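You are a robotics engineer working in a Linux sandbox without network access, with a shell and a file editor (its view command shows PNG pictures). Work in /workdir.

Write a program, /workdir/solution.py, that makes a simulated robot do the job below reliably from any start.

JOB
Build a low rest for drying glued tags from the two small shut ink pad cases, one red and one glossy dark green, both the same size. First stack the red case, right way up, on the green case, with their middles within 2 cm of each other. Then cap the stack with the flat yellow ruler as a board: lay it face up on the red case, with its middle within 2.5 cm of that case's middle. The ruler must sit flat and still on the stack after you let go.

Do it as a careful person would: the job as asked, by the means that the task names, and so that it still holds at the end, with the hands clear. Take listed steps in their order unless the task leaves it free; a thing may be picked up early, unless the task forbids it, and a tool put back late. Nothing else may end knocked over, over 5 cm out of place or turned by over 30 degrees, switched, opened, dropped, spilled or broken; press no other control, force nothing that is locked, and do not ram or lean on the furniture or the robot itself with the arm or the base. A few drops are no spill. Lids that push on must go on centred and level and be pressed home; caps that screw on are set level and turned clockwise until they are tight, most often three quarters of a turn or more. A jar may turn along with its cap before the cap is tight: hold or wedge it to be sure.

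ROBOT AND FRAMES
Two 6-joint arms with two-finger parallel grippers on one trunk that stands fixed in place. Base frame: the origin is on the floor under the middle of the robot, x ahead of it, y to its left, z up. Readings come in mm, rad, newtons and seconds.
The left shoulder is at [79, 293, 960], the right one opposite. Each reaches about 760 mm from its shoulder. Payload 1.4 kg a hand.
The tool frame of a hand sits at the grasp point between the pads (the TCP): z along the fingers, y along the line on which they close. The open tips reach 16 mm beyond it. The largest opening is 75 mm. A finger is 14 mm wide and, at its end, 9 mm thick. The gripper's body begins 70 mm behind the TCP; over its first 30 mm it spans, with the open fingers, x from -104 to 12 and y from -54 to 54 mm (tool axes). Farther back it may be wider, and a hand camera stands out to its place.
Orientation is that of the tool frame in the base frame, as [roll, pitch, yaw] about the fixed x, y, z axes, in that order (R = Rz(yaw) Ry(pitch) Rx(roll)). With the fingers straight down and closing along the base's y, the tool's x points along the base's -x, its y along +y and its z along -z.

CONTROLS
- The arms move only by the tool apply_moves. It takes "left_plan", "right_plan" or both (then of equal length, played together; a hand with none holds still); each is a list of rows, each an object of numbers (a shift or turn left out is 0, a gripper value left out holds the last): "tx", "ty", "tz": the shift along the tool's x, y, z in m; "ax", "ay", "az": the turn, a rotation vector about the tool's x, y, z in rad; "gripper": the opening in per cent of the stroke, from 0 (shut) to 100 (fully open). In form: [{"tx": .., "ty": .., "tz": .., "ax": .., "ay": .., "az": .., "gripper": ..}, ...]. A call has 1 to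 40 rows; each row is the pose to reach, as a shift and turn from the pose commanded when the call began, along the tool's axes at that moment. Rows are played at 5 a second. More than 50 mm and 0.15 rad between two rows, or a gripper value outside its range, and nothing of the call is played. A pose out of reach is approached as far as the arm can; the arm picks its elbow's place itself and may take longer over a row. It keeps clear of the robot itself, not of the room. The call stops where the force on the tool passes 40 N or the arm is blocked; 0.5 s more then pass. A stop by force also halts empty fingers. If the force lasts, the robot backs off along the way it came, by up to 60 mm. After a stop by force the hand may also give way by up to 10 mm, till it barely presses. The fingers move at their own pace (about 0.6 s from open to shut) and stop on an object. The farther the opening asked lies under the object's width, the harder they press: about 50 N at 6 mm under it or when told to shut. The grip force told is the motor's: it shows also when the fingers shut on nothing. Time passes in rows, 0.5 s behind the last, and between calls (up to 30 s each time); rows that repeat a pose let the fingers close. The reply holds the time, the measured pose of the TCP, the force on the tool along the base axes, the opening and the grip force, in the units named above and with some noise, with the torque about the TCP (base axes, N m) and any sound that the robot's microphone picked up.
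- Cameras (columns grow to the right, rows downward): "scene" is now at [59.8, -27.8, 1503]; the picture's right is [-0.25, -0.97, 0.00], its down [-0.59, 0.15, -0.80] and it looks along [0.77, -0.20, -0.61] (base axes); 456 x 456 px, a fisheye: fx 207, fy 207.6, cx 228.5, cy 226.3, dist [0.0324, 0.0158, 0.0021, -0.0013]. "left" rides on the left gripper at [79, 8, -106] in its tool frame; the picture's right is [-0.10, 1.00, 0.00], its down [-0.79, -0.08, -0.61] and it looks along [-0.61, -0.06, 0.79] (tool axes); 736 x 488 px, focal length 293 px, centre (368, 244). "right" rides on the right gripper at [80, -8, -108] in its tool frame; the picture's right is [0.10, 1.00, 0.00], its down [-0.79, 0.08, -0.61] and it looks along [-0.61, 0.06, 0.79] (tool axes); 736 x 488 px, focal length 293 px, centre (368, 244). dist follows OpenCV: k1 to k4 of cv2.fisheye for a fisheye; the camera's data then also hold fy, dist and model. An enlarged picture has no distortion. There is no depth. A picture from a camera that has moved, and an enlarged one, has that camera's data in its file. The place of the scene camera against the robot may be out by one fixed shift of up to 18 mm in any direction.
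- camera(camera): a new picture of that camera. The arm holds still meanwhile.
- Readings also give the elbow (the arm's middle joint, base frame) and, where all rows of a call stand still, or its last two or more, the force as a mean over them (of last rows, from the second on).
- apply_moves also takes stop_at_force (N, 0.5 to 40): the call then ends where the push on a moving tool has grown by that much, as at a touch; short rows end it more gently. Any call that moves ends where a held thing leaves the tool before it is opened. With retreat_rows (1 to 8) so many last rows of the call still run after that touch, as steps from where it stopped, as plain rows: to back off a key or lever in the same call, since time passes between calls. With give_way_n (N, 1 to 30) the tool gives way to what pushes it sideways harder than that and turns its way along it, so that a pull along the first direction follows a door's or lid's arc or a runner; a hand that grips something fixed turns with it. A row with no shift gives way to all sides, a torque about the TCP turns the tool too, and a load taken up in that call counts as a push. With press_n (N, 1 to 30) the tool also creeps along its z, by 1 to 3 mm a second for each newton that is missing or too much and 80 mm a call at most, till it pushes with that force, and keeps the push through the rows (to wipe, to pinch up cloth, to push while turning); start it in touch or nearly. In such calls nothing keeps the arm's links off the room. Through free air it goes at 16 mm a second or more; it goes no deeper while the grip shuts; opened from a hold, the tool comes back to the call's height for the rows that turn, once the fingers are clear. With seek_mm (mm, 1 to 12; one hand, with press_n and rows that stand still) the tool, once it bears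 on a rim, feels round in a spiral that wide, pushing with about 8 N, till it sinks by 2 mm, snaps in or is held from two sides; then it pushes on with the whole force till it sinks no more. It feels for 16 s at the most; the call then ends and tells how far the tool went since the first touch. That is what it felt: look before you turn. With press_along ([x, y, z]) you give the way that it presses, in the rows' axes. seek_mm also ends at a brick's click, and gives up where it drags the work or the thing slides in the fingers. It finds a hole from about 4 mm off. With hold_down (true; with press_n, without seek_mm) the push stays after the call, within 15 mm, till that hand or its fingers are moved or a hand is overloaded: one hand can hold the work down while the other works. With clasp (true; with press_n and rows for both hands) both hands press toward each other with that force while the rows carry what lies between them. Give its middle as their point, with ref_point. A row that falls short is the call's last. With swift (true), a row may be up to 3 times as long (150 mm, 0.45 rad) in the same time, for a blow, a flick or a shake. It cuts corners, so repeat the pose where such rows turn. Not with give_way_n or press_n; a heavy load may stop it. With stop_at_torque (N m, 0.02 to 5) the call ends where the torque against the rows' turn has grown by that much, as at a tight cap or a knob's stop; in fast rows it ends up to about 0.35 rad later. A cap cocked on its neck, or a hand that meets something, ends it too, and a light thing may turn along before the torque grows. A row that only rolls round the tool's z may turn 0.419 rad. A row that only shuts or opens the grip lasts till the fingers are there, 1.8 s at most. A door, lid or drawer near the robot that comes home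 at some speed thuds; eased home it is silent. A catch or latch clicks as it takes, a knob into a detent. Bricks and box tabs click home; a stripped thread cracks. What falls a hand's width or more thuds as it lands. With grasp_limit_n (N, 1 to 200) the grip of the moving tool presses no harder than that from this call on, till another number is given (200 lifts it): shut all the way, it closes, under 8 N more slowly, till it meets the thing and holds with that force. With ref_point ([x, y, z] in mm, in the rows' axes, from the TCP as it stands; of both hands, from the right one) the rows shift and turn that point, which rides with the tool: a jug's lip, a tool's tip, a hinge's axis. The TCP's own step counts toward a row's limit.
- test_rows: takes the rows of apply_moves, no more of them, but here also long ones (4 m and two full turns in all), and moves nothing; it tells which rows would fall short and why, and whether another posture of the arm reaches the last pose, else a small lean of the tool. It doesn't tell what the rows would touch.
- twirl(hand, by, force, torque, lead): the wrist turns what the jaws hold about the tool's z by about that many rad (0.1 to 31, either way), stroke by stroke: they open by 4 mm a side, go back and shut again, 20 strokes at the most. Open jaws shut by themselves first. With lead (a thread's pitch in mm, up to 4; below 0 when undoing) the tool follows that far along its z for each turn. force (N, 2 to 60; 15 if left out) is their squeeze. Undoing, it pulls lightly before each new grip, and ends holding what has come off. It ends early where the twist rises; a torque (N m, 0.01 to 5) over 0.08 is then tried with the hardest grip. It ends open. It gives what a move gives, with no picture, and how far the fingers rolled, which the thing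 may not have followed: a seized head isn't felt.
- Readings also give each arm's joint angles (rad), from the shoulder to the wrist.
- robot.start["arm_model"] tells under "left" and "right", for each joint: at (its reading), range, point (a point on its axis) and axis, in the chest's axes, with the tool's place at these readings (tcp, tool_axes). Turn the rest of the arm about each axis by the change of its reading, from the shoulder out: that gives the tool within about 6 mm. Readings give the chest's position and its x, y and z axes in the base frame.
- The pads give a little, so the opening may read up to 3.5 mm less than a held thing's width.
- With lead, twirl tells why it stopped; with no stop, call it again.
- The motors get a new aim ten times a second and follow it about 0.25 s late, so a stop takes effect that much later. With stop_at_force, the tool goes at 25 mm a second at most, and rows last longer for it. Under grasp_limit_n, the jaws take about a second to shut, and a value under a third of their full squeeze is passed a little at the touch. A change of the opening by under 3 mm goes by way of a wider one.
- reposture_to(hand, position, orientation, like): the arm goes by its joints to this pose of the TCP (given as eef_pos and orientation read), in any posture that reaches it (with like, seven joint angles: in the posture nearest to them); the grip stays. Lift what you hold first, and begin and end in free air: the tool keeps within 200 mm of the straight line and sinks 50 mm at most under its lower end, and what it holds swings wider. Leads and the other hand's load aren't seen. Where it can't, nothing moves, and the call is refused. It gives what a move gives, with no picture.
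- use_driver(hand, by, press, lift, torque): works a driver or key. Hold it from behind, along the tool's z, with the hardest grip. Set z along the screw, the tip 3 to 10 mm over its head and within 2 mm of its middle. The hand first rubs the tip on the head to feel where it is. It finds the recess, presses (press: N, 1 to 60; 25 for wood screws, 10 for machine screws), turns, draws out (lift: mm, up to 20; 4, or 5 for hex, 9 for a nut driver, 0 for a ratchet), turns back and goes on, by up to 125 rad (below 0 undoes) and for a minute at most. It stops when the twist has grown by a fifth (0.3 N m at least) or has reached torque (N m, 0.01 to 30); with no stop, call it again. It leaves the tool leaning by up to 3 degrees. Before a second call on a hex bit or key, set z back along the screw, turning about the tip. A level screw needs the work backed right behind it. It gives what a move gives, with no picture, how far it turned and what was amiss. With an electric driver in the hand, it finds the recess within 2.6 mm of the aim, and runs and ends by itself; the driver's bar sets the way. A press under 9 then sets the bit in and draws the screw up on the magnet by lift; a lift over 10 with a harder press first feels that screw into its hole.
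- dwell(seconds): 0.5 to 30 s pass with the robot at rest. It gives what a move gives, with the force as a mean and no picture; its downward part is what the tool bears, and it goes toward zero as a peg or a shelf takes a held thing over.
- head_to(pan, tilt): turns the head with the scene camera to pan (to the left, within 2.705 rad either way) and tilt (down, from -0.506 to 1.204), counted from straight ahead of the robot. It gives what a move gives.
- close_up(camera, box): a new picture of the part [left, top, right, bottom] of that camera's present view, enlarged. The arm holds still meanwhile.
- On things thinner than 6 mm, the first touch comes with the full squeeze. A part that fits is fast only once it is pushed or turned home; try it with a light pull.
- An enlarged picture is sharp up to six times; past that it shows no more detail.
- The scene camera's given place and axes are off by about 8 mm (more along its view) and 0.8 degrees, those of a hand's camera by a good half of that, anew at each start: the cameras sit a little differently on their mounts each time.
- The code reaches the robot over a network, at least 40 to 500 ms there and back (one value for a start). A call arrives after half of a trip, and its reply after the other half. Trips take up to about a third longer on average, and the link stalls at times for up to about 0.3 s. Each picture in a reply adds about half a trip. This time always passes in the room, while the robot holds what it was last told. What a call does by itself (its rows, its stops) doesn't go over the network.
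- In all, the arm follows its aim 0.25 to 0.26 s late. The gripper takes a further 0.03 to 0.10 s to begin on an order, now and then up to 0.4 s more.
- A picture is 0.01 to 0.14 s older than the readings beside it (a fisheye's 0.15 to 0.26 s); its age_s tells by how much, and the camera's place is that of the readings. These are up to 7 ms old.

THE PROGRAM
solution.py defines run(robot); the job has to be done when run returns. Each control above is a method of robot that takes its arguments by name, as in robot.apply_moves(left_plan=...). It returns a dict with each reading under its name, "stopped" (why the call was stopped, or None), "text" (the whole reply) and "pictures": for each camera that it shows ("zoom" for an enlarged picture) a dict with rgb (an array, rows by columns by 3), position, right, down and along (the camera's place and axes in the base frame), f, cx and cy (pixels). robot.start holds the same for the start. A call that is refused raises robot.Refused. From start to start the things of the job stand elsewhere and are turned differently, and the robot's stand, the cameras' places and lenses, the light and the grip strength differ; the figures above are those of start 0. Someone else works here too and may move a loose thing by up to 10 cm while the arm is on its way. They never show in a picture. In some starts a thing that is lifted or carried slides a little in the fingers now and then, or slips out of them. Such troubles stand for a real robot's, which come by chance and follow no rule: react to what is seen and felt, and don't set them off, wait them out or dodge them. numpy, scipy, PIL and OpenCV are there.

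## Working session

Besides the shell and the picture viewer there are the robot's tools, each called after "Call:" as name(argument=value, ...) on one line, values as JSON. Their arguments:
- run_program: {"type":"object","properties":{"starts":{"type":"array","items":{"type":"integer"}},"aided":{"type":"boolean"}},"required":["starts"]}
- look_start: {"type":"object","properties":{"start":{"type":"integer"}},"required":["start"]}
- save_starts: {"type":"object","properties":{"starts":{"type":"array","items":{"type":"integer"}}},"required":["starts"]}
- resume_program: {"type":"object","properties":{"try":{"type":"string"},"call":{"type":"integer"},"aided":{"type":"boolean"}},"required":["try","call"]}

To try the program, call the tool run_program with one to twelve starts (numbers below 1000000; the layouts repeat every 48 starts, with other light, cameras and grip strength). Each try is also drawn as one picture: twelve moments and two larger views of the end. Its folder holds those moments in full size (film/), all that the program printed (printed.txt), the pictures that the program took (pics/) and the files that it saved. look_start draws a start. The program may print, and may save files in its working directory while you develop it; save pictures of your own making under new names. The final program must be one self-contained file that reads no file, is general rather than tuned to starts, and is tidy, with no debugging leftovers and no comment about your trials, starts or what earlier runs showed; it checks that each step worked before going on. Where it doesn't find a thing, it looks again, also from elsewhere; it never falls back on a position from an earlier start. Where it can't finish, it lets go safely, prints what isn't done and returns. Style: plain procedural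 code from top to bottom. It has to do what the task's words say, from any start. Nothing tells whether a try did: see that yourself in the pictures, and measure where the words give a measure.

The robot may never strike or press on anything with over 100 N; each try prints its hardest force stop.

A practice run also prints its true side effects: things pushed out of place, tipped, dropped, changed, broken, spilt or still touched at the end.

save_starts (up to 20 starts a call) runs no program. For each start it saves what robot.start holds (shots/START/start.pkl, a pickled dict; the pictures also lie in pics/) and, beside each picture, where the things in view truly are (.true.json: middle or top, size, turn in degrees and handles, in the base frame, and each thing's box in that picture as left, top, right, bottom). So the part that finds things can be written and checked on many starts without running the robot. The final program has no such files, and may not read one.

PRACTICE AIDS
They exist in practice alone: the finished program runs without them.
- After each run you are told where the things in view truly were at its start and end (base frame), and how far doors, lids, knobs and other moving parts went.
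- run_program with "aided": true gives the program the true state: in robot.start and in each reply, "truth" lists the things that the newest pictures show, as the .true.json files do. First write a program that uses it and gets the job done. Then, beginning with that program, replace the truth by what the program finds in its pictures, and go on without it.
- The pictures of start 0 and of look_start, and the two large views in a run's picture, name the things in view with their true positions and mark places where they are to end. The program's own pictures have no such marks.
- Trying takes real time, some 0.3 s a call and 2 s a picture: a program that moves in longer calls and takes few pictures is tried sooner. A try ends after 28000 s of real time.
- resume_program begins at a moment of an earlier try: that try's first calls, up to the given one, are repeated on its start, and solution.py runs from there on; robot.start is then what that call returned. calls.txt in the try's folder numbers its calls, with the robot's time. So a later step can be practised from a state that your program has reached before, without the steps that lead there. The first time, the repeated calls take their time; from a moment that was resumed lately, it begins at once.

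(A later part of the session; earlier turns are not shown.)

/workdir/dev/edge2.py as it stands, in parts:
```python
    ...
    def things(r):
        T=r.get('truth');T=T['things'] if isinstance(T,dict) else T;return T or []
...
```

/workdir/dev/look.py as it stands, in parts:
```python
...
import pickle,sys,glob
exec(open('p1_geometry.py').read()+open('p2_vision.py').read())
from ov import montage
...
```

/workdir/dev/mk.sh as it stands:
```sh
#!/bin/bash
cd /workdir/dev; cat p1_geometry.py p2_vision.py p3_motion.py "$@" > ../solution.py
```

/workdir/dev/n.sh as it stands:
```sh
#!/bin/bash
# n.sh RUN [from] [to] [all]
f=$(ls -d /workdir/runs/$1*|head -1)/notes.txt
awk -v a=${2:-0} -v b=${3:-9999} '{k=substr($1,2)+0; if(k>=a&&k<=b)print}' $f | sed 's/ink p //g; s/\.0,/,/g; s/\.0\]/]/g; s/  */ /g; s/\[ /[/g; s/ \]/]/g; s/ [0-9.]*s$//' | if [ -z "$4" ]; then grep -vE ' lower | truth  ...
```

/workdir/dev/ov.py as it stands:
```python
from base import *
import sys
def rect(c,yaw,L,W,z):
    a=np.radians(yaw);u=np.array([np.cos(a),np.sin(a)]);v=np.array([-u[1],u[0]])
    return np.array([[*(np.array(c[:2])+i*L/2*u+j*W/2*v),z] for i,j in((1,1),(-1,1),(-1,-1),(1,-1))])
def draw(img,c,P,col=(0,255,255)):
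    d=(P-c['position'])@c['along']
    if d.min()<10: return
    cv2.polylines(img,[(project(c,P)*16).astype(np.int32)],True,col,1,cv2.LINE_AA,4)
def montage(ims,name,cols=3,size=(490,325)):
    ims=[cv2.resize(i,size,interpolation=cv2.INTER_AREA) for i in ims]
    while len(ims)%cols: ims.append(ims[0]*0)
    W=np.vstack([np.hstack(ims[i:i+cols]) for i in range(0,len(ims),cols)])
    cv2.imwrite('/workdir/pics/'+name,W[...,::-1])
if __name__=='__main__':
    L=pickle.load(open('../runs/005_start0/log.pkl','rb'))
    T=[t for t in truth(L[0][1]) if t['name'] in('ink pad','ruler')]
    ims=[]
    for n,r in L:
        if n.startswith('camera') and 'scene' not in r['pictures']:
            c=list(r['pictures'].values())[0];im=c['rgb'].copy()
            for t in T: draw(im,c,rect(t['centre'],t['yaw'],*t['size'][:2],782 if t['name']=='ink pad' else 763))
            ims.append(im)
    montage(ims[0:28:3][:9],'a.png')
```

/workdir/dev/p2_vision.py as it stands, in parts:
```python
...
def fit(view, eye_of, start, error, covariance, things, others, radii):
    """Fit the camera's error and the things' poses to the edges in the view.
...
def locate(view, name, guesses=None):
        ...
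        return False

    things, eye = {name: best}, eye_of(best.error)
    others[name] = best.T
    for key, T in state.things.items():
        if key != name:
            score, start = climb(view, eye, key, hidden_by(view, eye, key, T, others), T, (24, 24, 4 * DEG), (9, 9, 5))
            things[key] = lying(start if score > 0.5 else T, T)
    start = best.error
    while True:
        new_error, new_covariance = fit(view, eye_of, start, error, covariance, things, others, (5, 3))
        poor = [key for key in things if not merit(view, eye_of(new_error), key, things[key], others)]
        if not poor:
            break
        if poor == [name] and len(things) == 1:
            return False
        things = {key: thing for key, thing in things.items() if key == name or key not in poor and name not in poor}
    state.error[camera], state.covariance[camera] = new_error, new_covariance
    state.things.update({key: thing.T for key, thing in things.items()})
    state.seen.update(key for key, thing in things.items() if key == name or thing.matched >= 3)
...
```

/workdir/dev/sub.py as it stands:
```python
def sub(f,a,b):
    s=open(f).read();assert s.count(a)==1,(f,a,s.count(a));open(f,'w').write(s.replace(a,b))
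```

```bash
cd /workdir/dev; export OMP_NUM_THREADS=1; ./n.sh 023_start114 36 62 all | grep -E 'look|truth' | cut -c1-130; ./n.sh 023_start97 78 120 all | grep -E 'look|truth' | cut -c1-130; N=200 ./n.sh 024_start114 50 70 all | grep -E 'look|truth' | cut -c1-130;  N=200 ./n.sh 024_start114 150 200 all | grep -E 'look|truth|SURV' | cut -c1-130; cat last.py
```

```text
[36] truth [423, -100, 785] -128.0 3 | [532, -148, 768] 50.0 0 | ruler [351, 110, 761] -145.0 0
[36] look right green True [542.1 -133.3 760.] 51 moved [21.9 -12.3] -0.2 err [0.2 4.8 -0.2 -3.2] [18.2 16.1 0.4]
[42] truth [480, -68, 828] -119.0 1 | [532, -148, 768] 50.0 0 | ruler [351, 110, 761] -145.0 0
[42] look right green True [551. -129.8 760.] 50 moved [8.3 -4.7] -1.5 err [0.3 5.1 -0.3 -3.2] [15.6 14.6 0.]
[44] truth [479, -107, 798] -115.0 2 | [532, -148, 768] 50.0 0 | ruler [351, 110, 761] -145.0 0
[44] look right green True [482. -146.3 760.] -37 moved [-57.1 42.] -87.1 err [0.3 4.3 -0.9 -3.9] [13.6 14.2 2.2]
[50] truth [467, -86, 814] -133.0 3 | [532, -148, 768] 50.0 0 | ruler [351, 110, 761] -145.0 0
[50] look right green True [530.7 -125.7 760.] 51 moved [26.2 45.9] 88.1 err [0.2 4.3 -1.5 -3.9] [13.6 14.8 -5.3]
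[52] truth [443, -109, 790] -120.0 5 | [532, -148, 768] 50.0 0 | ruler [351, 110, 761] -145.0 0
[52] look right green True [529.4 -126.8 760.] 51 moved [-1.7 0.3] 0.4 err [0.3 4.9 -1.3 -3.7] [15.7 16.1 -6.3]
[61] truth [473, -26, 793] 134.0 1 | [534, -149, 768] 52.0 0 | ruler [351, 110, 761] -145.0 0
[78] truth [582, -111, 788] -162.0 0 | [580, -112, 768] 173.0 0 | ruler [505, 140, 761] -54.0 0
[83] truth [582, -111, 788] -162.0 0 | [580, -112, 768] 173.0 0 | ruler [505, 141, 830] -54.0 0
[85] truth [582, -111, 788] -162.0 0 | [580, -112, 768] 173.0 0 | ruler [627, -51, 834] -38.0 1
[85] look left red True [601.2 -135.7 780.] 107 moved [-12.5 -41.4] 89.9 err [-0. -1.3 1.9 -0.8] [21. 23.1 2.4]
[87] truth [582, -111, 788] -162.0 0 | [580, -112, 768] 173.0 0 | ruler [583, -149, 817] -43.0 2
[87] look left red True [636.9 -117. 780.] 108 moved [7.5 -39.6] 0.6 err [-0.4 -1.8 1.5 -0.7] [18.1 22.9 4.1]
[94] truth [582, -111, 788] -162.0 0 | [580, -112, 768] 173.0 0 | ruler [361, 104, 770] -59.0 2
[105] truth [582, -111, 788] -162.0 0 | [580, -112, 768] 173.0 0 | ruler [366, 102, 762] -59.0 1
[112] truth [582, -111, 788] -162.0 0 | [580, -112, 768] 173.0 0 | ruler [366, 102, 761] -59.0 0
[112] look left ruler True [383.8 117.9 760.] 120 moved [-0.1 -0.4] 0.3 err [-1.1 -0.7 0.3 -1.1] [14.7 29.6 -1.4]
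[117] look scene ruler True [384.8 120.4 760.] 120 moved [1.7 -2.1] 0.1 err [-0.5 0.5 -0.4] [-3.4 -5.9 -4.3]
[118] look scene red True [601.1 -93.9 780.] -163 moved [32.8 27.1] 89.5 err [-0.4 0.6 -0.4] [-4.5 -6. -5.4]
[55] truth [552, -146, 788] 140.0 0 | [532, -148, 768] 50.0 0 | ruler [351, 110, 761] -145.0 0
[55] look right red True [551.1 -133.1 780.] -40 moved [2. -0.2] 0.1 err [-0.2 5.4 -0.8 -3.2] [17. 13.8 -6.6]
[60] look scene ruler True [342.9 119.2 760.] -144 moved [-5.9 0.1] 0.7 err [-0.2 0.9 -0.8] [-1.8 2. -3.8]
[61] look scene red True [549.3 -134.4 780.] -40 moved [-0.5 -2.2] 0.5 err [-0.3 0.9 -0.8] [-1.9 0.1 -3.1]
[62] look scene green True [545.1 -121.4 760.] 51 moved [5.8 10.] 1.3 err [-0.4 1. -0.7] [-1.4 -0.9 -2.9]
[64] truth [552, -146, 788] 140.0 0 | [532, -148, 768] 50.0 0 | ruler [351, 110, 761] -145.0 0
[64] look right ruler True [344. 120.1 760.] -145 moved [-1.4 -0.1] -0.5 err [0.1 5.6 -0.9 -3.2] [17.4 11.6 -7.]
[66] truth [552, -146, 788] 140.0 0 | [532, -148, 768] 50.0 0 | ruler [351, 110, 761] -145.0 0
[66] look right ruler True [345.1 120. 760.] -145 moved [-0.8 0.7] -0.2 err [0.2 5.6 -0.9 -3.2] [17.1 11.1 -7.6]
[151] truth [552, -146, 788] 140.0 0 | [532, -148, 768] 50.0 0 | ruler [549, -11, 764] -150.0 0
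[158] truth [552, -146, 788] 140.0 0 | [532, -148, 768] 50.0 0 | ruler [549, -11, 761] -150.0 0
[158] look right ruler True [544.2 1.6 760.] -150 moved [-2.8 0.7] 0.1 err [0.1 5. -1.5 -3.3] [16.1 6.4 -6.9]
[163] look scene ruler True [544. -0.7 760.] -150 moved [1.3 1.9] -0.1 err [-0.6 1.1 -0.7] [-4.6 -3.5 -1.5]
[164] look scene green False err [-0.6 1.1 -0.7] [-4.6 -3.5 -1.5]
[165] look scene green False err [-0.6 1.1 -0.7] [-4.6 -3.5 -1.5]
[166] look scene green False err [-0.6 1.1 -0.7] [-4.6 -3.5 -1.5]
[167] look scene green False err [-0.6 1.1 -0.7] [-4.6 -3.5 -1.5]
[168] look scene green False err [-0.6 1.1 -0.7] [-4.6 -3.5 -1.5]
[169] look scene green False err [-0.6 1.1 -0.7] [-4.6 -3.5 -1.5]
[173] look scene green False err [-0.6 1.1 -0.7] [-4.6 -3.5 -1.5]
[174] look scene green False err [-0.6 1.1 -0.7] [-4.6 -3.5 -1.5]
[175] look scene green False err [-0.6 1.1 -0.7] [-4.6 -3.5 -1.5]
[176] look scene green False err [-0.6 1.1 -0.7] [-4.6 -3.5 -1.5]
[177] look scene green False err [-0.6 1.1 -0.7] [-4.6 -3.5 -1.5]
[178] look scene green False err [-0.6 1.1 -0.7] [-4.6 -3.5 -1.5]
[179] look scene green False err [-0.6 1.1 -0.7] [-4.6 -3.5 -1.5]
[180] look scene green False err [-0.6 1.1 -0.7] [-4.6 -3.5 -1.5]
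[184] look scene green True [541.6 -119.8 760.] 52 moved [-1.6 -0.1] 0.2 err [-0.6 1.1 -0.7] [-6.3 -3.4 -0.4]
[184] SURVEY [] gaps [17, 134.6]
[186] truth [552, -146, 788] 140.0 0 | [532, -148, 768] 50.0 0 | ruler [549, -11, 761] -150.0 0
[186] look right red True [547.4 -134.6 780.] -40 moved [-1.3 -0.3] -0.1 err [0.2 4.9 -1.1 -3.3] [17. 5.2 -6.7]
[188] truth [552, -146, 788] 140.0 0 | [532, -148, 768] 50.0 0 | ruler [549, -11, 761] -150.0 0
[188] look right red True [547.2 -134.2 780.] -40 moved [-0.4 0.2] -0.1 err [0.2 4.9 -1. -3.3] [17.1 5.1 -6.6]
[197] truth [552, -146, 788] 140.0 0 | [532, -148, 768] 50.0 0 | ruler [549, -11, 761] -150.0 0
[197] look right red True [547.1 -134.1 780.] -40 moved [-0.2 0.] 0.0 err [0.2 4.9 -1. -3.3] [17. 5. -6.6]
[199] truth [552, -146, 788] 140.0 0 | [532, -148, 768] 50.0 0 | ruler [549, -11, 761] -150.0 0
# last fit of several looks side by side: python last.py "RUN CALL name" ...
import sys,subprocess,cv2,numpy as np
I=[]
for a in sys.argv[1:]:
    o=subprocess.run('LAST=1 python look.py '+a,shell=True,capture_output=True,text=True);L=(o.stdout+o.stderr).strip().split('\n')
    k=max([i for i,l in enumerate(L) if l.startswith('fit')] or [0]);print('==',a);print('\n'.join(l[:170] for l in L[k:]))
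    I.append(cv2.resize(cv2.imread('../pics/a.png'),(525,350),interpolation=cv2.INTER_AREA))
while len(I)%3: I.append(I[0]*0)
cv2.imwrite('../pics/a.png',np.vstack([np.hstack(I[i:i+3]) for i in range(0,len(I),3)]))
```

```bash
cd /workdir/dev; export OMP_NUM_THREADS=1; python - <<'E'
from sub import sub
sub('p2_vision.py','''    start = best.error
    while True:
        new_error, new_covariance = fit(view, eye_of, start, error, covariance, things, others, (5, 3))
''','''    starts = {key: thing.T for key, thing in things.items()}
    while True:
        for key, thing in things.items():
            thing.T = starts[key]
        new_error, new_covariance = fit(view, eye_of, best.error, error, covariance, things, others, (5, 3))
''')
E
python look.py 024_start147 163 ruler | tail -3| cut -c1-200;  python look.py 024_start147 127 ruler | cut -c1-200; python last.py "024_start114 62 green" "024_start114 164 green" "024_start114 184 green" "024_start147 309 red" "024_start146 14 red" "024_start160 85 red"
```

```text
fit [0.1 1.2 2.3 0.8] [30.  -1.5 -3.9]
   ruler [405.6 269.7 760. ] 128.0 3 3 like 0.53 merit 0.90 [0.5799999833106995, 0.7900000214576721] rim[ 0.4 -0.6] rim[ 0.2 -0.5] rim[0.  0.3]
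locate True
fit [ 0.1 -0.1  2.7  0.6] [14.   8.4 -5.2]
   ruler [407.7 268.5 760. ] 127.8 2 3 like 0.29 merit 0.00 0 rim:no rim[ 0.8 -0.5] rim[-0.4  1.9]
fit [ 0.1 -0.2  2.5  0.6] [14.5  7.8 -4. ]
   ruler [407.6 268.4 760. ] 128.0 2 3 like 0.29 merit 0.00 0 rim:no rim[ 0.6 -0.4] rim[ 0.9 -1.3]
fit [ 0.1 -0.2  2.5  0.6] [14.4  7.9 -4.3]
   ruler [407.6 268.4 760. ] 127.9 2 3 like 0.29 merit 0.00 0 rim:no rim[ 0.6 -0.4] rim[0.  1.5]
locate False
== 024_start114 62 green
fit [-0.4  0.9 -0.8] [-2.  -1.7 -3.2]
   green [ 531.  -136.9  760. ] 50.4 6 6 like 0.54 merit 0.97 [0.5899999737739563, 0.9399999976158142] top:- col[0.7 0.4] dar[-0.1 -0.7] col[1.1 0.5] top[0.1 0.2] dar[1.2
   red [ 550.9 -134.1  780. ] -39.5 7 7 like 0.89 merit 0.95 [0.8199999928474426, 0.8999999761581421] top[-0.2 -0.3] top[0.1 0.2] col[-0.6 -0.1] dar[-4.4 -4.4] col[0.4 0.
locate True
== 024_start114 164 green
fit [-0.7  1.1 -0.7] [-5.3 -5.3 -3.1]
   green [ 529.6 -137.6  760. ] 50.4 6 6 like 0.52 merit 0.97 [0.6000000238418579, 0.9399999976158142] top:- col[0.7 0.5] dar[-0.1 -0.5] col[1.2 0.7] top[0.2 0.3] dar[1.3
   red [ 549.5 -134.9  780. ] -39.7 7 7 like 0.88 merit 0.95 [0.8199999928474426, 0.8999999761581421] top[-0.1 -0.1] top[0.1 0.3] col[-0.4 -0.1] dar[-4.  -4.5] col[0.5 0.
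   ruler [544.7   0.2 760. ] -149.7 3 3 like 0.54 merit 0.88 [0.5, 0.75] rim[ 0.6 -0.6] rim[1.1 0.3] rim:- rim[ 1.5 -0. ]
locate True
== 024_start114 184 green
fit [-0.6  1.  -0.6] [-5.2 -5.5 -6.7]
   green [ 529.4 -137.8  760. ] 50.8 7 7 like 0.53 merit 0.97 [0.5799999833106995, 0.9300000071525574] top:- col[0.6 0.7] dar[-0.  -0.2] col[0.3 0.3] dar[-0.3 -0.2] top[0
   red [ 550.  -134.8  780. ] -39.7 7 7 like 0.88 merit 0.95 [0.8199999928474426, 0.8999999761581421] top[-0.1 -0.1] top[0.1 0.3] col[-0.3 -0.1] dar[-4.6 -4.9] col[0.6 0.
   ruler [544.9   0.2 760. ] -149.7 3 3 like 0.54 merit 0.87 [0.44999998807907104, 0.7400000095367432] rim[ 0.5 -0.6] rim[1.3 0.3] rim:- rim[ 1.5 -0. ]
locate True
== 024_start147 309 red
fit [-0.  -1.6 -0.9  2.6] [23.9 -6.8  1.1]
   red [710.9 -55.2 780. ] 26.3 0 0 like -0.02 merit 0.00 0 top:- top:- col:- dar:- top:- dar:- dar:-
locate False
== 024_start146 14 red
fit [-0.4  1.9  2.2  0.4] [  3.4 -11.4  -4.3]
   red [466.7 -22.  760. ] 45.0 1 7 like 0.06 merit 0.00 0 top:no top:no col:no dar[-0.2  0.3] col:no dar:no dar:no
locate False
== 024_start160 85 red
fit [ 0.8  1.2  1.9 -6.4] [-2.7  5.4 -2.6]
   red [ 750.6 -141.4  780. ] 12.8 0 0 like -0.08 merit 0.00 0 top:- top:- col:- dar:- top:- dar:- dar:-
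locate False
```

View /workdir/pics/a.png

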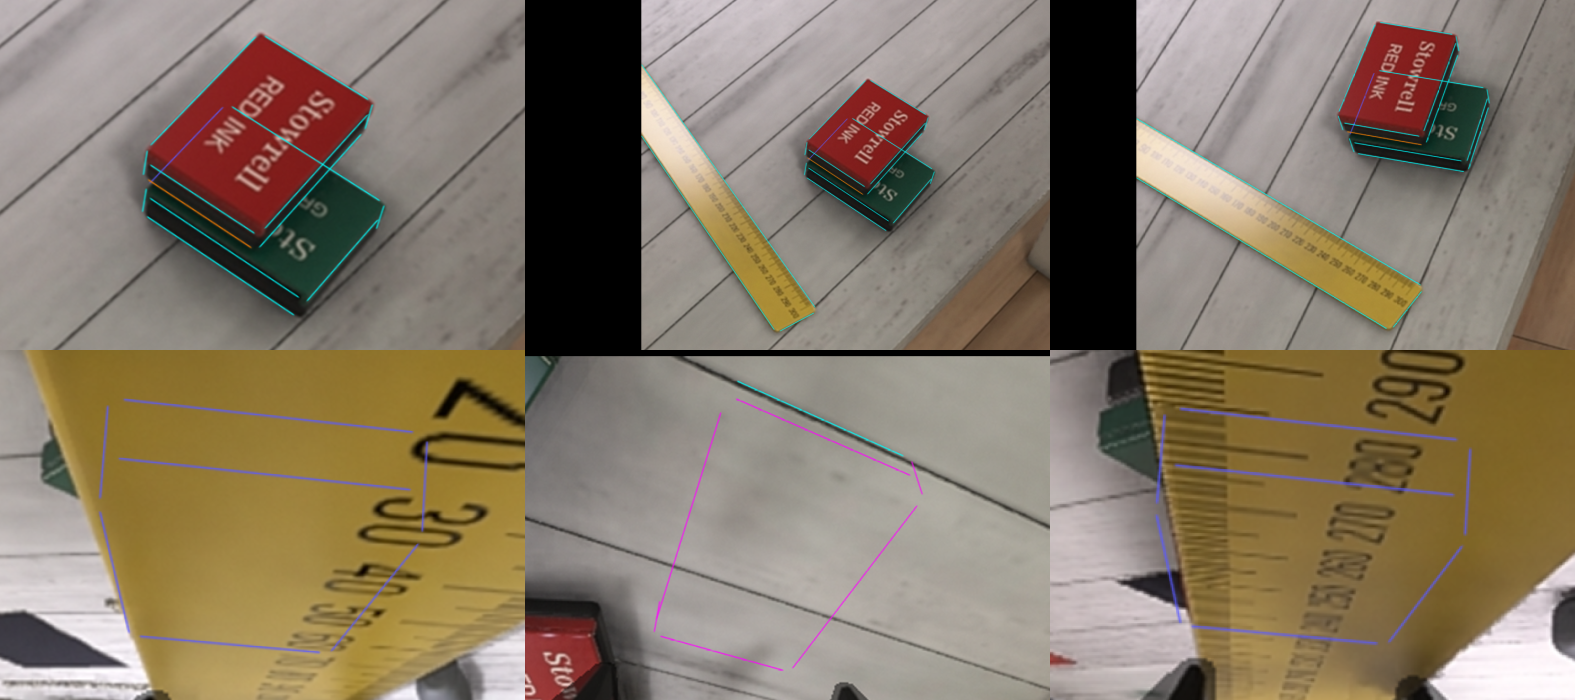

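```bash
cd /workdir/dev; ./mk.sh p4_plan.py p5_job.py dbg.py; python -c "
import glob,collections
c=collections.defaultdict(list)
for d in sorted(glob.glob('../runs/*')):
    r,s=d[8:].split('_start')[:2]
    try: c[int(s.split('_')[0])%48].append(int(r))
    except: print(d)
for k in sorted(c): print(k,sorted(set(c[k])))
"; python -m pyflakes ../solution.py 2>&1 | head
```

```text
python3.13: No module named pyflakesTraceback (most recent call last):
  File "<string>", line 5, in <module>
    r,s=d[8:].split('_start')[:2]
    ^^^
ValueError: not enough values to unpack (expected 2, got 1)
```

```bash
cd /workdir/dev; python -c "
import glob,collections,re
c=collections.defaultdict(list)
for d in sorted(glob.glob('../runs/*')):
    m=re.match(r'(\d+)_start(\d+)',d[8:])
    if m: c[int(m[2])%48].append(int(m[1]))
    else: print(d)
for k in sorted(c): print(k,sorted(set(c[k])))
"; df -h /workdir | tail -1
```

```text
../runs/rep
0 [3, 4, 5, 17, 21]
1 [7, 8, 9, 10, 11, 12, 13, 14, 22, 23, 24]
2 [15, 22, 24]
3 [15, 21, 24]
4 [17, 18]
5 [15, 21, 23]
6 [16, 22]
7 [18]
8 [17, 21]
9 [18, 22, 23]
10 [18, 19, 24]
11 [18]
12 [5, 6, 18]
13 [18]
14 [18]
15 [17, 21]
16 [19, 20, 24]
17 [19, 23, 24]
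18 [19, 23, 24]
19 [19]
20 [19, 23, 24]
21 [17, 22]
22 [19]
23 [19, 23]
24 [20]
25 [20]
26 [20]
27 [20]
28 [20]
29 [20, 23]
30 [17]
31 [20]
/dev/vda        252G  6.5G   75G   8% /
```

Call:
run_program(starts=[148,151,155,156,157,158,163,166,174,195], aided=true)

```text
start 148: the program ran to its end; ended at 131 s after 110 calls; force stops 0; side effects: none; picture: runs/025_start148/film.png
truly, at the start (base frame, mm): ink pad middle [598.0, -129.0, 768.0], turned -126.0 degrees; ink pad middle [689.0, 5.0, 768.0], turned -28.0 degrees; ruler middle [462.0, 217.0, 761.0], turned -139.0 degrees; card scrap middle [481.0, 361.0, 760.0], turned -31.0 degrees; black card strip middle [599.0, 282.0, 760.0]; gift tag middle [371.0, 470.0, 760.0], turned 53.0 degrees; patterned paper strip middle [672.0, 245.0, 761.0]; gift tag middle [311.0, 523.0, 760.0], turned 40.0 degrees; journal card middle [456.0, 541.0, 760.0], turned -49.0 degrees; corner rounder lever middle [587.0, 510.0, 809.0], turned to -0.0 degrees (shut 0.0, open 16.0); corner rounder middle [576.0, 499.0, 783.0], turned -45.0 degrees; green ink pad lid middle [688.0, 3.0, 778.0], turned to -0.0 degrees (shut 0.0, open 150.0); finished flipbook middle [748.0, 388.0, 768.0], turned -45.0 degrees; red ink pad lid middle [596.0, -128.0, 778.0], turned to -0.0 degrees (shut 0.0, open 150.0)
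truly, at the end (base frame, mm): ink pad middle [691.0, 6.0, 788.0], turned -153.0 degrees; ink pad middle [689.0, 5.0, 768.0], turned -28.0 degrees; ruler middle [695.0, 5.0, 801.0], turned 158.0 degrees; gift tag middle [371.0, 470.0, 760.0], turned 53.0 degrees; gift tag middle [311.0, 523.0, 760.0], turned 40.0 degrees; gift tag middle [261.0, 587.0, 760.0], turned 57.0 degrees; journal card middle [456.0, 541.0, 760.0], turned -49.0 degrees; card scrap middle [481.0, 361.0, 760.0], turned -31.0 degrees; journal card middle [392.0, 612.0, 760.0], turned -40.0 degrees; journal card middle [318.0, 672.0, 760.0], turned -52.0 degrees; corner rounder lever middle [587.0, 510.0, 809.0], turned to -0.0 degrees (shut 0.0, open 16.0); corner rounder middle [576.0, 499.0, 783.0], turned -45.0 degrees; rubber stamp middle [537.0, 630.0, 773.0], turned -41.0 degrees; rubber stamp middle [484.0, 683.0, 773.0], turned -50.0 degrees
truly, parts that move: corner rounder lever turns from 0 (shut) to 16 (open) degrees: -0 at the start, -0 to -0 on the way, -0 at the end; green ink pad lid turns from 0 (shut) to 150 (open) degrees: -0 at the start, -0 to -0 on the way, -0 at the end; red ink pad lid turns from 0 (shut) to 150 (open) degrees: -0 at the start, -0 to -0 on the way, -0 at the end; corner rounder punch slides from 0 (shut) to 7 (open) mm: -0 at the start, -0 to -0 on the way, -0 at the end; punch pliers handle turns from 0 (shut) to 19 (open) degrees: -0 at the start, -0 to -0 on the way, -0 at the end; finished flipbook cover turns from 0 (shut) to 160 (open) degrees: -0 at the start, -0 to -0 on the way, -0 at the end; closure flap turns from 0 (shut) to 178 (open) degrees: 163 at the start, 163 to 163 on the way, 163 at the end; finished flipbook flap turns from -8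 (shut) to 150 (open) degrees: -0 at the start, -0 to -0 on the way, -0 at the end
The red case lies on the green one, and the ruler on top.

start 151: the program ran to its end; ended at 138 s after 111 calls; force stops 0; side effects: none; picture: runs/025_start151/film.png
truly, at the start (base frame, mm): ink pad middle [390.0, 61.0, 768.0], turned -13.0 degrees; ink pad middle [619.0, -11.0, 768.0], turned 94.0 degrees; ruler middle [491.0, 157.0, 761.0], turned 132.0 degrees; red ink pad lid middle [390.0, 59.0, 778.0], turned to -0.0 degrees (shut 0.0, open 150.0); card scrap middle [410.0, 431.0, 760.0], turned -31.0 degrees; black card strip middle [529.0, 352.0, 760.0]; patterned paper strip middle [601.0, 316.0, 761.0]; green ink pad lid middle [621.0, -10.0, 778.0], turned to -0.0 degrees (shut 0.0, open 150.0); gift tag middle [301.0, 541.0, 760.0], turned 53.0 degrees; white chenille tie middle [628.0, 454.0, 763.0]; corner rounder lever middle [517.0, 580.0, 809.0], turned to -0.0 degrees (shut 0.0, open 16.0); journal card middle [385.0, 612.0, 760.0], turned -49.0 degrees; corner rounder middle [506.0, 569.0, 783.0], turned -45.0 degrees; white chenille tie middle [654.0, 464.0, 777.0]; finished flipbook cover middle [668.0, 464.0, 772.0], turned to -0.0 degrees (shut 0.0, open 160.0)
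truly, at the end (base frame, mm): ink pad middle [623.0, -10.0, 788.0], turned 19.0 degrees; ink pad middle [619.0, -12.0, 768.0], turned 94.0 degrees; ruler middle [626.0, -12.0, 801.0], turned 134.0 degrees; gift tag middle [301.0, 541.0, 760.0], turned 53.0 degrees; card scrap middle [410.0, 431.0, 760.0], turned -31.0 degrees; gift tag middle [240.0, 594.0, 760.0], turned 40.0 degrees; journal card middle [385.0, 612.0, 760.0], turned -49.0 degrees; corner rounder lever middle [517.0, 580.0, 809.0], turned to -0.0 degrees (shut 0.0, open 16.0); journal card middle [322.0, 682.0, 760.0], turned -40.0 degrees; corner rounder middle [506.0, 569.0, 783.0], turned -45.0 degrees; journal card middle [247.0, 742.0, 760.0], turned -52.0 degrees; rubber stamp middle [414.0, 753.0, 773.0], turned -50.0 degrees; patterned paper strip middle [601.0, 316.0, 761.0]; finished flipbook cover middle [668.0, 464.0, 772.0], turned to -0.0 degrees (shut 0.0, open 160.0)
truly, parts that move: red ink pad lid turns from 0 (shut) to 150 (open) degrees: -0 at the start, -0 to -0 on the way, -0 at the end; green ink pad lid turns from 0 (shut) to 150 (open) degrees: -0 at the start, -0 to -0 on the way, -0 at the end; corner rounder lever turns from 0 (shut) to 16 (open) degrees: -0 at the start, -0 to -0 on the way, -0 at the end; finished flipbook cover turns from 0 (shut) to 160 (open) degrees: -0 at the start, -0 to -0 on the way, -0 at the end; punch pliers handle turns from 0 (shut) to 19 (open) degrees: -0 at the start, -0 to -0 on the way, -0 at the end; white flipbook page turns from 0 (shut) to 125 (open) degrees: -0 at the start, -0 to -0 on the way, -0 at the end; finished flipbook flap turns from -8 (shut) to 150 (open) degrees: -0 at the start, -0 to -0 on the way, -0 at the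 end; closure flap turns from 0 (shut) to 178 (open) degrees: 163 at the start, 163 to 163 on the way, 163 at the end
The red case lies on the green one, and the ruler on top.

start 155: the program ran to its end; ended at 243 s after 190 calls; force stops 0; side effects: none; picture: runs/025_start155/film.png
truly, at the start (base frame, mm): ink pad middle [422.0, -22.0, 768.0], turned 87.0 degrees; ink pad middle [652.0, -115.0, 768.0], turned 137.0 degrees; ruler middle [363.0, 187.0, 761.0], turned -87.0 degrees; red ink pad lid middle [424.0, -22.0, 778.0], turned to -0.0 degrees (shut 0.0, open 150.0); black card strip middle [529.0, 282.0, 760.0]; card scrap middle [410.0, 361.0, 760.0], turned -31.0 degrees; patterned paper strip middle [601.0, 245.0, 761.0]; green ink pad lid middle [653.0, -113.0, 778.0], turned to -0.0 degrees (shut 0.0, open 150.0); gift tag middle [301.0, 470.0, 760.0], turned 53.0 degrees; white chenille tie middle [628.0, 383.0, 763.0]; white chenille tie middle [654.0, 393.0, 777.0]; corner rounder lever middle [517.0, 510.0, 809.0], turned to -0.0 degrees (shut 0.0, open 16.0); finished flipbook cover middle [668.0, 394.0, 772.0], turned to -0.0 degrees (shut 0.0, open 160.0); corner rounder middle [506.0, 499.0, 783.0], turned -45.0 degrees; finished flipbook middle [677.0, 387.0, 768.0], turned -45.0 degrees; finished flipbook flap middle [695.0, 381.0, 770.0], turned to -0.0 degrees (shut -8.0, open 150.0)
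truly, at the end (base frame, mm): ink pad middle [655.0, -115.0, 788.0], turned 32.0 degrees; ink pad middle [652.0, -115.0, 768.0], turned 137.0 degrees; ruler middle [659.0, -115.0, 801.0], turned -153.0 degrees; gift tag middle [301.0, 470.0, 760.0], turned 53.0 degrees; gift tag middle [240.0, 523.0, 760.0], turned 40.0 degrees; journal card middle [385.0, 541.0, 760.0], turned -49.0 degrees; card scrap middle [410.0, 361.0, 760.0], turned -31.0 degrees; journal card middle [322.0, 612.0, 760.0], turned -40.0 degrees; gift tag middle [191.0, 587.0, 760.0], turned 57.0 degrees; corner rounder lever middle [517.0, 510.0, 809.0], turned to -0.0 degrees (shut 0.0, open 16.0); corner rounder middle [506.0, 499.0, 783.0], turned -45.0 degrees; journal card middle [247.0, 672.0, 760.0], turned -52.0 degrees; rubber stamp middle [414.0, 682.0, 773.0], turned -50.0 degrees; patterned paper strip middle [601.0, 245.0, 761.0]; pencil middle [364.0, 810.0, 764.0], turned 47.0 degrees; finished flipbook cover middle [668.0, 394.0, 772.0], turned to -0.0 degrees (shut 0.0, open 160.0)
truly, parts that move: red ink pad lid turns from 0 (shut) to 150 (open) degrees: -0 at the start, -0 to 12.2 on the way, -0 at the end; green ink pad lid turns from 0 (shut) to 150 (open) degrees: -0 at the start, -0 to -0 on the way, -0 at the end; corner rounder lever turns from 0 (shut) to 16 (open) degrees: -0 at the start, -0 to -0 on the way, -0 at the end; finished flipbook cover turns from 0 (shut) to 160 (open) degrees: -0 at the start, -0 to -0 on the way, -0 at the end; finished flipbook flap turns from -8 (shut) to 150 (open) degrees: -0 at the start, -0 to -0 on the way, -0 at the end; corner rounder punch slides from 0 (shut) to 7 (open) mm: -0 at the start, -0 to -0 on the way, -0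 at the end; punch pliers handle turns from 0 (shut) to 19 (open) degrees: -0 at the start, -0 to -0 on the way, -0 at the end
The red case lies on the green one, and the ruler on top.

start 156: the program ran to its end; ended at 143 s after 115 calls; force stops 0; side effects: none; picture: runs/025_start156/film.png
truly, at the start (base frame, mm): ink pad middle [496.0, -15.0, 768.0], turned -109.0 degrees; ink pad middle [659.0, -119.0, 768.0], turned 56.0 degrees; ruler middle [480.0, 90.0, 761.0], turned 37.0 degrees; red ink pad lid middle [494.0, -14.0, 778.0], turned to -0.0 degrees (shut 0.0, open 150.0); card scrap middle [445.0, 396.0, 760.0], turned -31.0 degrees; black card strip middle [564.0, 317.0, 760.0]; gift tag middle [336.0, 506.0, 760.0], turned 53.0 degrees; green ink pad lid middle [661.0, -120.0, 778.0], turned to -0.0 degrees (shut 0.0, open 150.0); patterned paper strip middle [637.0, 280.0, 761.0]
truly, at the end (base frame, mm): ink pad middle [661.0, -119.0, 788.0], turned -156.0 degrees; ink pad middle [659.0, -119.0, 768.0], turned 56.0 degrees; ruler middle [644.0, -127.0, 801.0], turned 25.0 degrees; gift tag middle [336.0, 506.0, 760.0], turned 53.0 degrees; gift tag middle [276.0, 559.0, 760.0], turned 40.0 degrees; card scrap middle [445.0, 396.0, 760.0], turned -31.0 degrees; journal card middle [421.0, 576.0, 760.0], turned -49.0 degrees; gift tag middle [226.0, 622.0, 760.0], turned 57.0 degrees; journal card middle [357.0, 647.0, 760.0], turned -40.0 degrees; corner rounder lever middle [552.0, 545.0, 809.0], turned to -0.0 degrees (shut 0.0, open 16.0); journal card middle [283.0, 707.0, 760.0], turned -52.0 degrees; corner rounder middle [541.0, 534.0, 783.0], turned -45.0 degrees; rubber stamp middle [502.0, 665.0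, 773.0], turned -41.0 degrees; rubber stamp middle [449.0, 718.0, 773.0], turned -50.0 degrees
truly, parts that move: red ink pad lid turns from 0 (shut) to 150 (open) degrees: -0 at the start, -0 to -0 on the way, -0 at the end; green ink pad lid turns from 0 (shut) to 150 (open) degrees: -0 at the start, -0 to -0 on the way, -0 at the end; corner rounder lever turns from 0 (shut) to 16 (open) degrees: -0 at the start, -0 to -0 on the way, -0 at the end; corner rounder punch slides from 0 (shut) to 7 (open) mm: -0 at the start, -0 to -0 on the way, -0 at the end; punch pliers handle turns from 0 (shut) to 19 (open) degrees: -0 at the start, -0 to -0 on the way, -0 at the end
The red case lies on the green one, and the ruler on top.

start 157: the program ran to its end; ended at 204 s after 159 calls; force stops 0; side effects: none; picture: runs/025_start157/film.png
truly, at the start (base frame, mm): ink pad middle [457.0, 16.0, 768.0], turned -48.0 degrees; ink pad middle [689.0, -168.0, 768.0], turned 16.0 degrees; ruler middle [549.0, -54.0, 761.0], turned -149.0 degrees; red ink pad lid middle [455.0, 14.0, 778.0], turned to -0.0 degrees (shut 0.0, open 150.0); card scrap middle [410.0, 290.0, 760.0], turned -31.0 degrees; green ink pad lid middle [689.0, -170.0, 778.0], turned to -0.0 degrees (shut 0.0, open 150.0); black card strip middle [529.0, 211.0, 760.0]; gift tag middle [301.0, 400.0, 760.0], turned 53.0 degrees; patterned paper strip middle [601.0, 174.0, 761.0]; gift tag middle [240.0, 453.0, 760.0], turned 40.0 degrees
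truly, at the end (base frame, mm): ink pad middle [693.0, -166.0, 788.0], turned -159.0 degrees; ink pad middle [689.0, -168.0, 768.0], turned 16.0 degrees; ruler middle [690.0, -169.0, 801.0], turned -159.0 degrees; gift tag middle [301.0, 400.0, 760.0], turned 53.0 degrees; gift tag middle [240.0, 453.0, 760.0], turned 40.0 degrees; journal card middle [385.0, 470.0, 760.0], turned -49.0 degrees; journal card middle [322.0, 541.0, 760.0], turned -40.0 degrees; gift tag middle [191.0, 516.0, 760.0], turned 57.0 degrees; corner rounder lever middle [517.0, 439.0, 809.0], turned to -0.0 degrees (shut 0.0, open 16.0); journal card middle [247.0, 601.0, 760.0], turned -52.0 degrees; card scrap middle [410.0, 290.0, 760.0], turned -31.0 degrees; rubber stamp middle [467.0, 559.0, 773.0], turned -41.0 degrees; rubber stamp middle [414.0, 612.0, 773.0], turned -50.0 degrees; corner rounder middle [506.0, 428.0, 783.0], turned -45.0 degrees; pencil middle [364.0, 739.0, 764.0], turned 47.0 degrees; black card strip middle [529.0, 211.0, 760.0]
truly, parts that move: red ink pad lid turns from 0 (shut) to 150 (open) degrees: -0 at the start, -0 to -0 on the way, -0 at the end; green ink pad lid turns from 0 (shut) to 150 (open) degrees: -0 at the start, -0 to -0 on the way, -0 at the end; corner rounder lever turns from 0 (shut) to 16 (open) degrees: -0 at the start, -0 to -0 on the way, -0 at the end; embosser lever turns from 0 (shut) to 28 (open) degrees: -0 at the start, -0 to -0 on the way, -0 at the end; finished flipbook cover turns from 0 (shut) to 160 (open) degrees: -0 at the start, -0 to -0 on the way, -0 at the end; finished flipbook flap turns from -8 (shut) to 150 (open) degrees: -0 at the start, -0 to -0 on the way, -0 at the end; punch pliers handle turns from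 0 (shut) to 19 (open) degrees: -0 at the start, -0 to -0 on the way, -0 at the end; corner rounder punch slides from 0 (shut) to 7 (open) mm: -0 at the start, -0 to -0 on the way, -0 at the end
The red case lies on the green one, and the ruler on top.

start 158: the program ran to its end; ended at 131 s after 113 calls; force stops 0; side effects: none; picture: runs/025_start158/film.png
truly, at the start (base frame, mm): ink pad middle [552.0, -110.0, 768.0], turned -140.0 degrees; ink pad middle [700.0, -69.0, 768.0], turned 101.0 degrees; ruler middle [441.0, 150.0, 761.0], turned 120.0 degrees; red ink pad lid middle [550.0, -109.0, 778.0], turned to -0.0 degrees (shut 0.0, open 150.0); card scrap middle [481.0, 361.0, 760.0], turned -31.0 degrees
truly, at the end (base frame, mm): ink pad middle [703.0, -68.0, 788.0], turned -159.0 degrees; ink pad middle [700.0, -69.0, 768.0], turned 101.0 degrees; ruler middle [706.0, -68.0, 801.0], turned 152.0 degrees; gift tag middle [311.0, 523.0, 760.0], turned 40.0 degrees; gift tag middle [371.0, 470.0, 760.0], turned 53.0 degrees; gift tag middle [262.0, 587.0, 760.0], turned 57.0 degrees; journal card middle [456.0, 541.0, 760.0], turned -49.0 degrees; journal card middle [392.0, 612.0, 760.0], turned -40.0 degrees; card scrap middle [481.0, 361.0, 760.0], turned -31.0 degrees; journal card middle [318.0, 672.0, 760.0], turned -52.0 degrees; corner rounder lever middle [587.0, 510.0, 809.0], turned to -0.0 degrees (shut 0.0, open 16.0); corner rounder middle [576.0, 499.0, 783.0], turned -45.0 degrees; rubber stamp middle [537.0, 629.0, 773.0], turned -41.0 degrees
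truly, parts that move: red ink pad lid turns from 0 (shut) to 150 (open) degrees: -0 at the start, -0 to -0 on the way, -0 at the end; corner rounder lever turns from 0 (shut) to 16 (open) degrees: -0 at the start, -0 to -0 on the way, -0 at the end; green ink pad lid turns from 0 (shut) to 150 (open) degrees: -0 at the start, -0 to -0 on the way, -0 at the end; corner rounder punch slides from 0 (shut) to 7 (open) mm: -0 at the start, -0 to -0 on the way, -0 at the end; punch pliers handle turns from 0 (shut) to 19 (open) degrees: -0 at the start, -0 to -0 on the way, -0 at the end; finished flipbook cover turns from 0 (shut) to 160 (open) degrees: -0 at the start, -0 to -0 on the way, -0 at the end; white flipbook page turns from 0 (shut) to 125 (open) degrees: -0 at the start, -0 to -0 on the way, -0 at the end; closure flap turns from 0 (shut) to 178 (open) degrees: 163 at the start, 163 to 163 on the way, 163 at the end
The red case lies on the green one, and the ruler on top.

start 163: the program ran to its end; ended at 194 s after 160 calls; force stops 0; side effects: none; picture: runs/025_start163/film.png
truly, at the start (base frame, mm): ink pad middle [302.0, 36.0, 768.0], turned -117.0 degrees; ink pad middle [591.0, -25.0, 768.0], turned -151.0 degrees; ruler middle [368.0, 177.0, 761.0], turned -62.0 degrees; red ink pad lid middle [300.0, 37.0, 778.0], turned to -0.0 degrees (shut 0.0, open 150.0); card scrap middle [339.0, 361.0, 760.0], turned -31.0 degrees; black card strip middle [458.0, 282.0, 760.0]; patterned paper strip middle [531.0, 245.0, 761.0]; gift tag middle [230.0, 470.0, 760.0], turned 53.0 degrees; green ink pad lid middle [590.0, -23.0, 778.0], turned to -0.0 degrees (shut 0.0, open 150.0); corner rounder lever middle [446.0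, 510.0, 809.0], turned to -0.0 degrees (shut 0.0, open 16.0); white chenille tie middle [584.0, 393.0, 777.0]; corner rounder middle [435.0, 499.0, 783.0], turned -45.0 degrees; finished flipbook cover middle [597.0, 394.0, 772.0], turned to -0.0 degrees (shut 0.0, open 160.0); journal card middle [314.0, 541.0, 760.0], turned -49.0 degrees; finished flipbook middle [606.0, 388.0, 768.0], turned -45.0 degrees; finished flipbook flap middle [624.0, 382.0, 770.0], turned to -0.0 degrees (shut -8.0, open 150.0)
truly, at the end (base frame, mm): ink pad middle [596.0, -24.0, 788.0], turned -146.0 degrees; ink pad middle [591.0, -25.0, 768.0], turned -151.0 degrees; ruler middle [602.0, -29.0, 801.0], turned -36.0 degrees; corner rounder lever middle [446.0, 510.0, 809.0], turned to -0.0 degrees (shut 0.0, open 16.0); gift tag middle [230.0, 470.0, 760.0], turned 53.0 degrees; card scrap middle [339.0, 361.0, 760.0], turned -31.0 degrees; journal card middle [314.0, 541.0, 760.0], turned -49.0 degrees; corner rounder middle [435.0, 499.0, 783.0], turned -45.0 degrees; gift tag middle [169.0, 523.0, 760.0], turned 40.0 degrees; journal card middle [251.0, 612.0, 760.0], turned -40.0 degrees; rubber stamp middle [396.0, 629.0, 773.0], turned -41.0 degrees; rubber stamp middle [343.0, 682.0, 773.0], turned -50.0 degrees; journal card middle [177.0, 672.0, 760.0], turned -52.0 degrees; finished flipbook cover middle [597.0, 394.0, 772.0], turned to -0.0 degrees (shut 0.0, open 160.0); patterned paper strip middle [531.0, 245.0, 761.0]; finished flipbook middle [606.0, 388.0, 768.0], turned -45.0 degrees
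truly, parts that move: red ink pad lid turns from 0 (shut) to 150 (open) degrees: -0 at the start, -0 to -0 on the way, -0 at the end; green ink pad lid turns from 0 (shut) to 150 (open) degrees: -0 at the start, -0 to -0 on the way, -0 at the end; corner rounder lever turns from 0 (shut) to 16 (open) degrees: -0 at the start, -0 to -0 on the way, -0 at the end; finished flipbook cover turns from 0 (shut) to 160 (open) degrees: -0 at the start, -0 to -0 on the way, -0 at the end; finished flipbook flap turns from -8 (shut) to 150 (open) degrees: -0 at the start, -0 to -0 on the way, -0 at the end; embosser lever turns from 0 (shut) to 28 (open) degrees: -0 at the start, -0 to -0 on the way, -0 at the end; corner rounder punch slides from 0 (shut) to 7 (open) mm: -0 at the start, -0 to -0 on the way, -0 at the end; punch pliers handle turns from 0 (shut) to 19 (open) degrees: -0 at the start, -0 to -0 on the way, -0 at the end
The red case lies on the green one, and the ruler on top.

start 166: the program ran to its end; ended at 156 s after 111 calls; force stops 0; side effects: none; picture: runs/025_start166/film.png
truly, at the start (base frame, mm): ink pad middle [499.0, -113.0, 768.0], turned 170.0 degrees; ink pad middle [697.0, -173.0, 768.0], turned 35.0 degrees; ruler middle [363.0, 166.0, 761.0], turned -154.0 degrees; red ink pad lid middle [500.0, -111.0, 778.0], turned to -0.0 degrees (shut 0.0, open 150.0); black card strip middle [529.0, 282.0, 760.0]; card scrap middle [410.0, 361.0, 760.0], turned -31.0 degrees; patterned paper strip middle [601.0, 245.0, 761.0]
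truly, at the end (base frame, mm): ink pad middle [701.0, -172.0, 788.0], turned -175.0 degrees; ink pad middle [697.0, -173.0, 768.0], turned 35.0 degrees; ruler middle [700.0, -173.0, 801.0], turned -164.0 degrees; gift tag middle [301.0, 470.0, 760.0], turned 53.0 degrees; gift tag middle [240.0, 523.0, 760.0], turned 40.0 degrees; journal card middle [385.0, 541.0, 760.0], turned -49.0 degrees; card scrap middle [410.0, 361.0, 760.0], turned -31.0 degrees; journal card middle [322.0, 612.0, 760.0], turned -40.0 degrees; gift tag middle [191.0, 587.0, 760.0], turned 57.0 degrees; corner rounder lever middle [517.0, 510.0, 809.0], turned to -0.0 degrees (shut 0.0, open 16.0); corner rounder middle [506.0, 499.0, 783.0], turned -45.0 degrees; journal card middle [247.0, 672.0, 760.0], turned -52.0 degrees; rubber stamp middle [467.0, 629.0, 773.0], turned -41.0 degrees; rubber stamp middle [414.0, 682.0, 773.0], turned -50.0 degrees; black card strip middle [529.0, 282.0, 760.0]; white chenille tie middle [628.0, 383.0, 763.0]
truly, parts that move: red ink pad lid turns from 0 (shut) to 150 (open) degrees: -0 at the start, -0 to -0 on the way, -0 at the end; finished flipbook cover turns from 0 (shut) to 160 (open) degrees: -0 at the start, -0 to -0 on the way, -0 at the end; corner rounder lever turns from 0 (shut) to 16 (open) degrees: -0 at the start, -0 to -0 on the way, -0 at the end; green ink pad lid turns from 0 (shut) to 150 (open) degrees: -0 at the start, -0 to -0 on the way, -0 at the end; punch pliers handle turns from 0 (shut) to 19 (open) degrees: -0 at the start, -0 to -0 on the way, -0 at the end; corner rounder punch slides from 0 (shut) to 7 (open) mm: -0 at the start, -0 to -0 on the way, -0 at the end
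The red case lies on the green one, and the ruler on top.

start 174: the program ran to its end; ended at 246 s after 171 calls; force stops 0; side effects: none; picture: runs/025_start174/film.png
truly, at the start (base frame, mm): ink pad middle [474.0, 117.0, 768.0], turned 7.0 degrees; ink pad middle [741.0, -83.0, 768.0], turned -107.0 degrees; ruler middle [523.0, 170.0, 761.0], turned -45.0 degrees; red ink pad lid middle [475.0, 115.0, 778.0], turned to -0.0 degrees (shut 0.0, open 150.0); card scrap middle [445.0, 396.0, 760.0], turned -31.0 degrees; black card strip middle [564.0, 317.0, 760.0]; patterned paper strip middle [637.0, 280.0, 761.0]; gift tag middle [336.0, 506.0, 760.0], turned 53.0 degrees; corner rounder lever middle [552.0, 545.0, 809.0], turned to -0.0 degrees (shut 0.0, open 16.0); journal card middle [421.0, 576.0, 760.0], turned -49.0 degrees; corner rounder middle [541.0, 534.0, 783.0], turned -45.0 degrees
truly, at the end (base frame, mm): ink pad middle [738.0, -85.0, 788.0], turned 19.0 degrees; ink pad middle [741.0, -83.0, 768.0], turned -107.0 degrees; ruler middle [739.0, -90.0, 801.0], turned -161.0 degrees; gift tag middle [336.0, 506.0, 760.0], turned 53.0 degrees; gift tag middle [276.0, 559.0, 760.0], turned 40.0 degrees; card scrap middle [445.0, 396.0, 760.0], turned -31.0 degrees; journal card middle [421.0, 576.0, 760.0], turned -49.0 degrees; gift tag middle [226.0, 622.0, 760.0], turned 57.0 degrees; journal card middle [357.0, 647.0, 760.0], turned -40.0 degrees; corner rounder lever middle [552.0, 545.0, 809.0], turned to -0.0 degrees (shut 0.0, open 16.0); corner rounder middle [541.0, 534.0, 783.0], turned -45.0 degrees; journal card middle [283.0, 707.0, 760.0], turned -52.0 degrees; rubber stamp middle [449.0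, 718.0, 773.0], turned -50.0 degrees
truly, parts that move: red ink pad lid turns from 0 (shut) to 150 (open) degrees: -0 at the start, -0 to -0 on the way, -0 at the end; corner rounder lever turns from 0 (shut) to 16 (open) degrees: -0 at the start, -0 to -0 on the way, -0 at the end; green ink pad lid turns from 0 (shut) to 150 (open) degrees: -0 at the start, -0 to -0 on the way, -0 at the end; corner rounder punch slides from 0 (shut) to 7 (open) mm: -0 at the start, -0 to -0 on the way, -0 at the end; punch pliers handle turns from 0 (shut) to 19 (open) degrees: -0 at the start, -0 to -0 on the way, -0 at the end; finished flipbook cover turns from 0 (shut) to 160 (open) degrees: -0 at the start, -0 to -0 on the way, -0 at the end; finished flipbook flap turns from -8 (shut) to 150 (open) degrees: -0 at the start, -0 to -0 on the way, -0 at the end; closure flap turns from 0 (shut) to 178 (open) degrees: 163 at the start, 163 to 163 on the way, 163 at the end
The red case lies on the green one, and the ruler on top.

start 195: the program ran to its end; ended at 178 s after 113 calls; force stops 0; side effects: none; picture: runs/025_start195/film.png
truly, at the start (base frame, mm): ink pad middle [532.0, 43.0, 768.0], turned -100.0 degrees; ink pad middle [679.0, -49.0, 768.0], turned -104.0 degrees; ruler middle [378.0, 271.0, 761.0], turned -52.0 degrees; card scrap middle [410.0, 431.0, 760.0], turned -31.0 degrees; red ink pad lid middle [530.0, 43.0, 778.0], turned to -0.0 degrees (shut 0.0, open 150.0); patterned paper strip middle [601.0, 316.0, 761.0]; gift tag middle [301.0, 541.0, 760.0], turned 53.0 degrees; corner rounder lever middle [517.0, 580.0, 809.0], turned to -0.0 degrees (shut 0.0, open 16.0); corner rounder middle [506.0, 569.0,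 783.0], turned -45.0 degrees; journal card middle [385.0, 612.0, 760.0], turned -49.0 degrees; finished flipbook cover middle [668.0, 464.0, 772.0], turned to -0.0 degrees (shut 0.0, open 160.0)
truly, at the end (base frame, mm): ink pad middle [684.0, -49.0, 788.0], turned -154.0 degrees; ink pad middle [679.0, -50.0, 768.0], turned -104.0 degrees; ruler middle [691.0, -55.0, 801.0], turned -34.0 degrees; gift tag middle [301.0, 541.0, 760.0], turned 53.0 degrees; card scrap middle [410.0, 431.0, 760.0], turned -31.0 degrees; gift tag middle [240.0, 594.0, 760.0], turned 40.0 degrees; journal card middle [385.0, 612.0, 760.0], turned -49.0 degrees; corner rounder lever middle [517.0, 580.0, 809.0], turned to -0.0 degrees (shut 0.0, open 16.0); gift tag middle [191.0, 658.0, 760.0], turned 57.0 degrees; journal card middle [322.0, 682.0, 760.0], turned -40.0 degrees; corner rounder middle [506.0, 569.0, 783.0], turned -45.0 degrees; journal card middle [247.0, 742.0, 760.0], turned -52.0 degrees; rubber stamp middle [467.0, 700.0, 773.0], turned -41.0 degrees; patterned paper strip middle [601.0, 316.0, 761.0]
truly, parts that move: red ink pad lid turns from 0 (shut) to 150 (open) degrees: -0 at the start, -0 to -0 on the way, -0 at the end; corner rounder lever turns from 0 (shut) to 16 (open) degrees: -0 at the start, -0 to -0 on the way, -0 at the end; finished flipbook cover turns from 0 (shut) to 160 (open) degrees: -0 at the start, -0 to -0 on the way, -0 at the end; green ink pad lid turns from 0 (shut) to 150 (open) degrees: -0 at the start, -0 to -0 on the way, -0 at the end; punch pliers handle turns from 0 (shut) to 19 (open) degrees: -0 at the start, -0 to -0 on the way, -0 at the end; corner rounder punch slides from 0 (shut) to 7 (open) mm: -0 at the start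, -0 to -0 on the way, -0 at the end; white flipbook page turns from 0 (shut) to 125 (open) degrees: -0 at the start, -0 to -0 on the way, -0 at the end; closure flap turns from 0 (shut) to 178 (open) degrees: 163 at the start, 163 to 163 on the way, 163 at the end
The red case lies on the green one, and the ruler on top.
```

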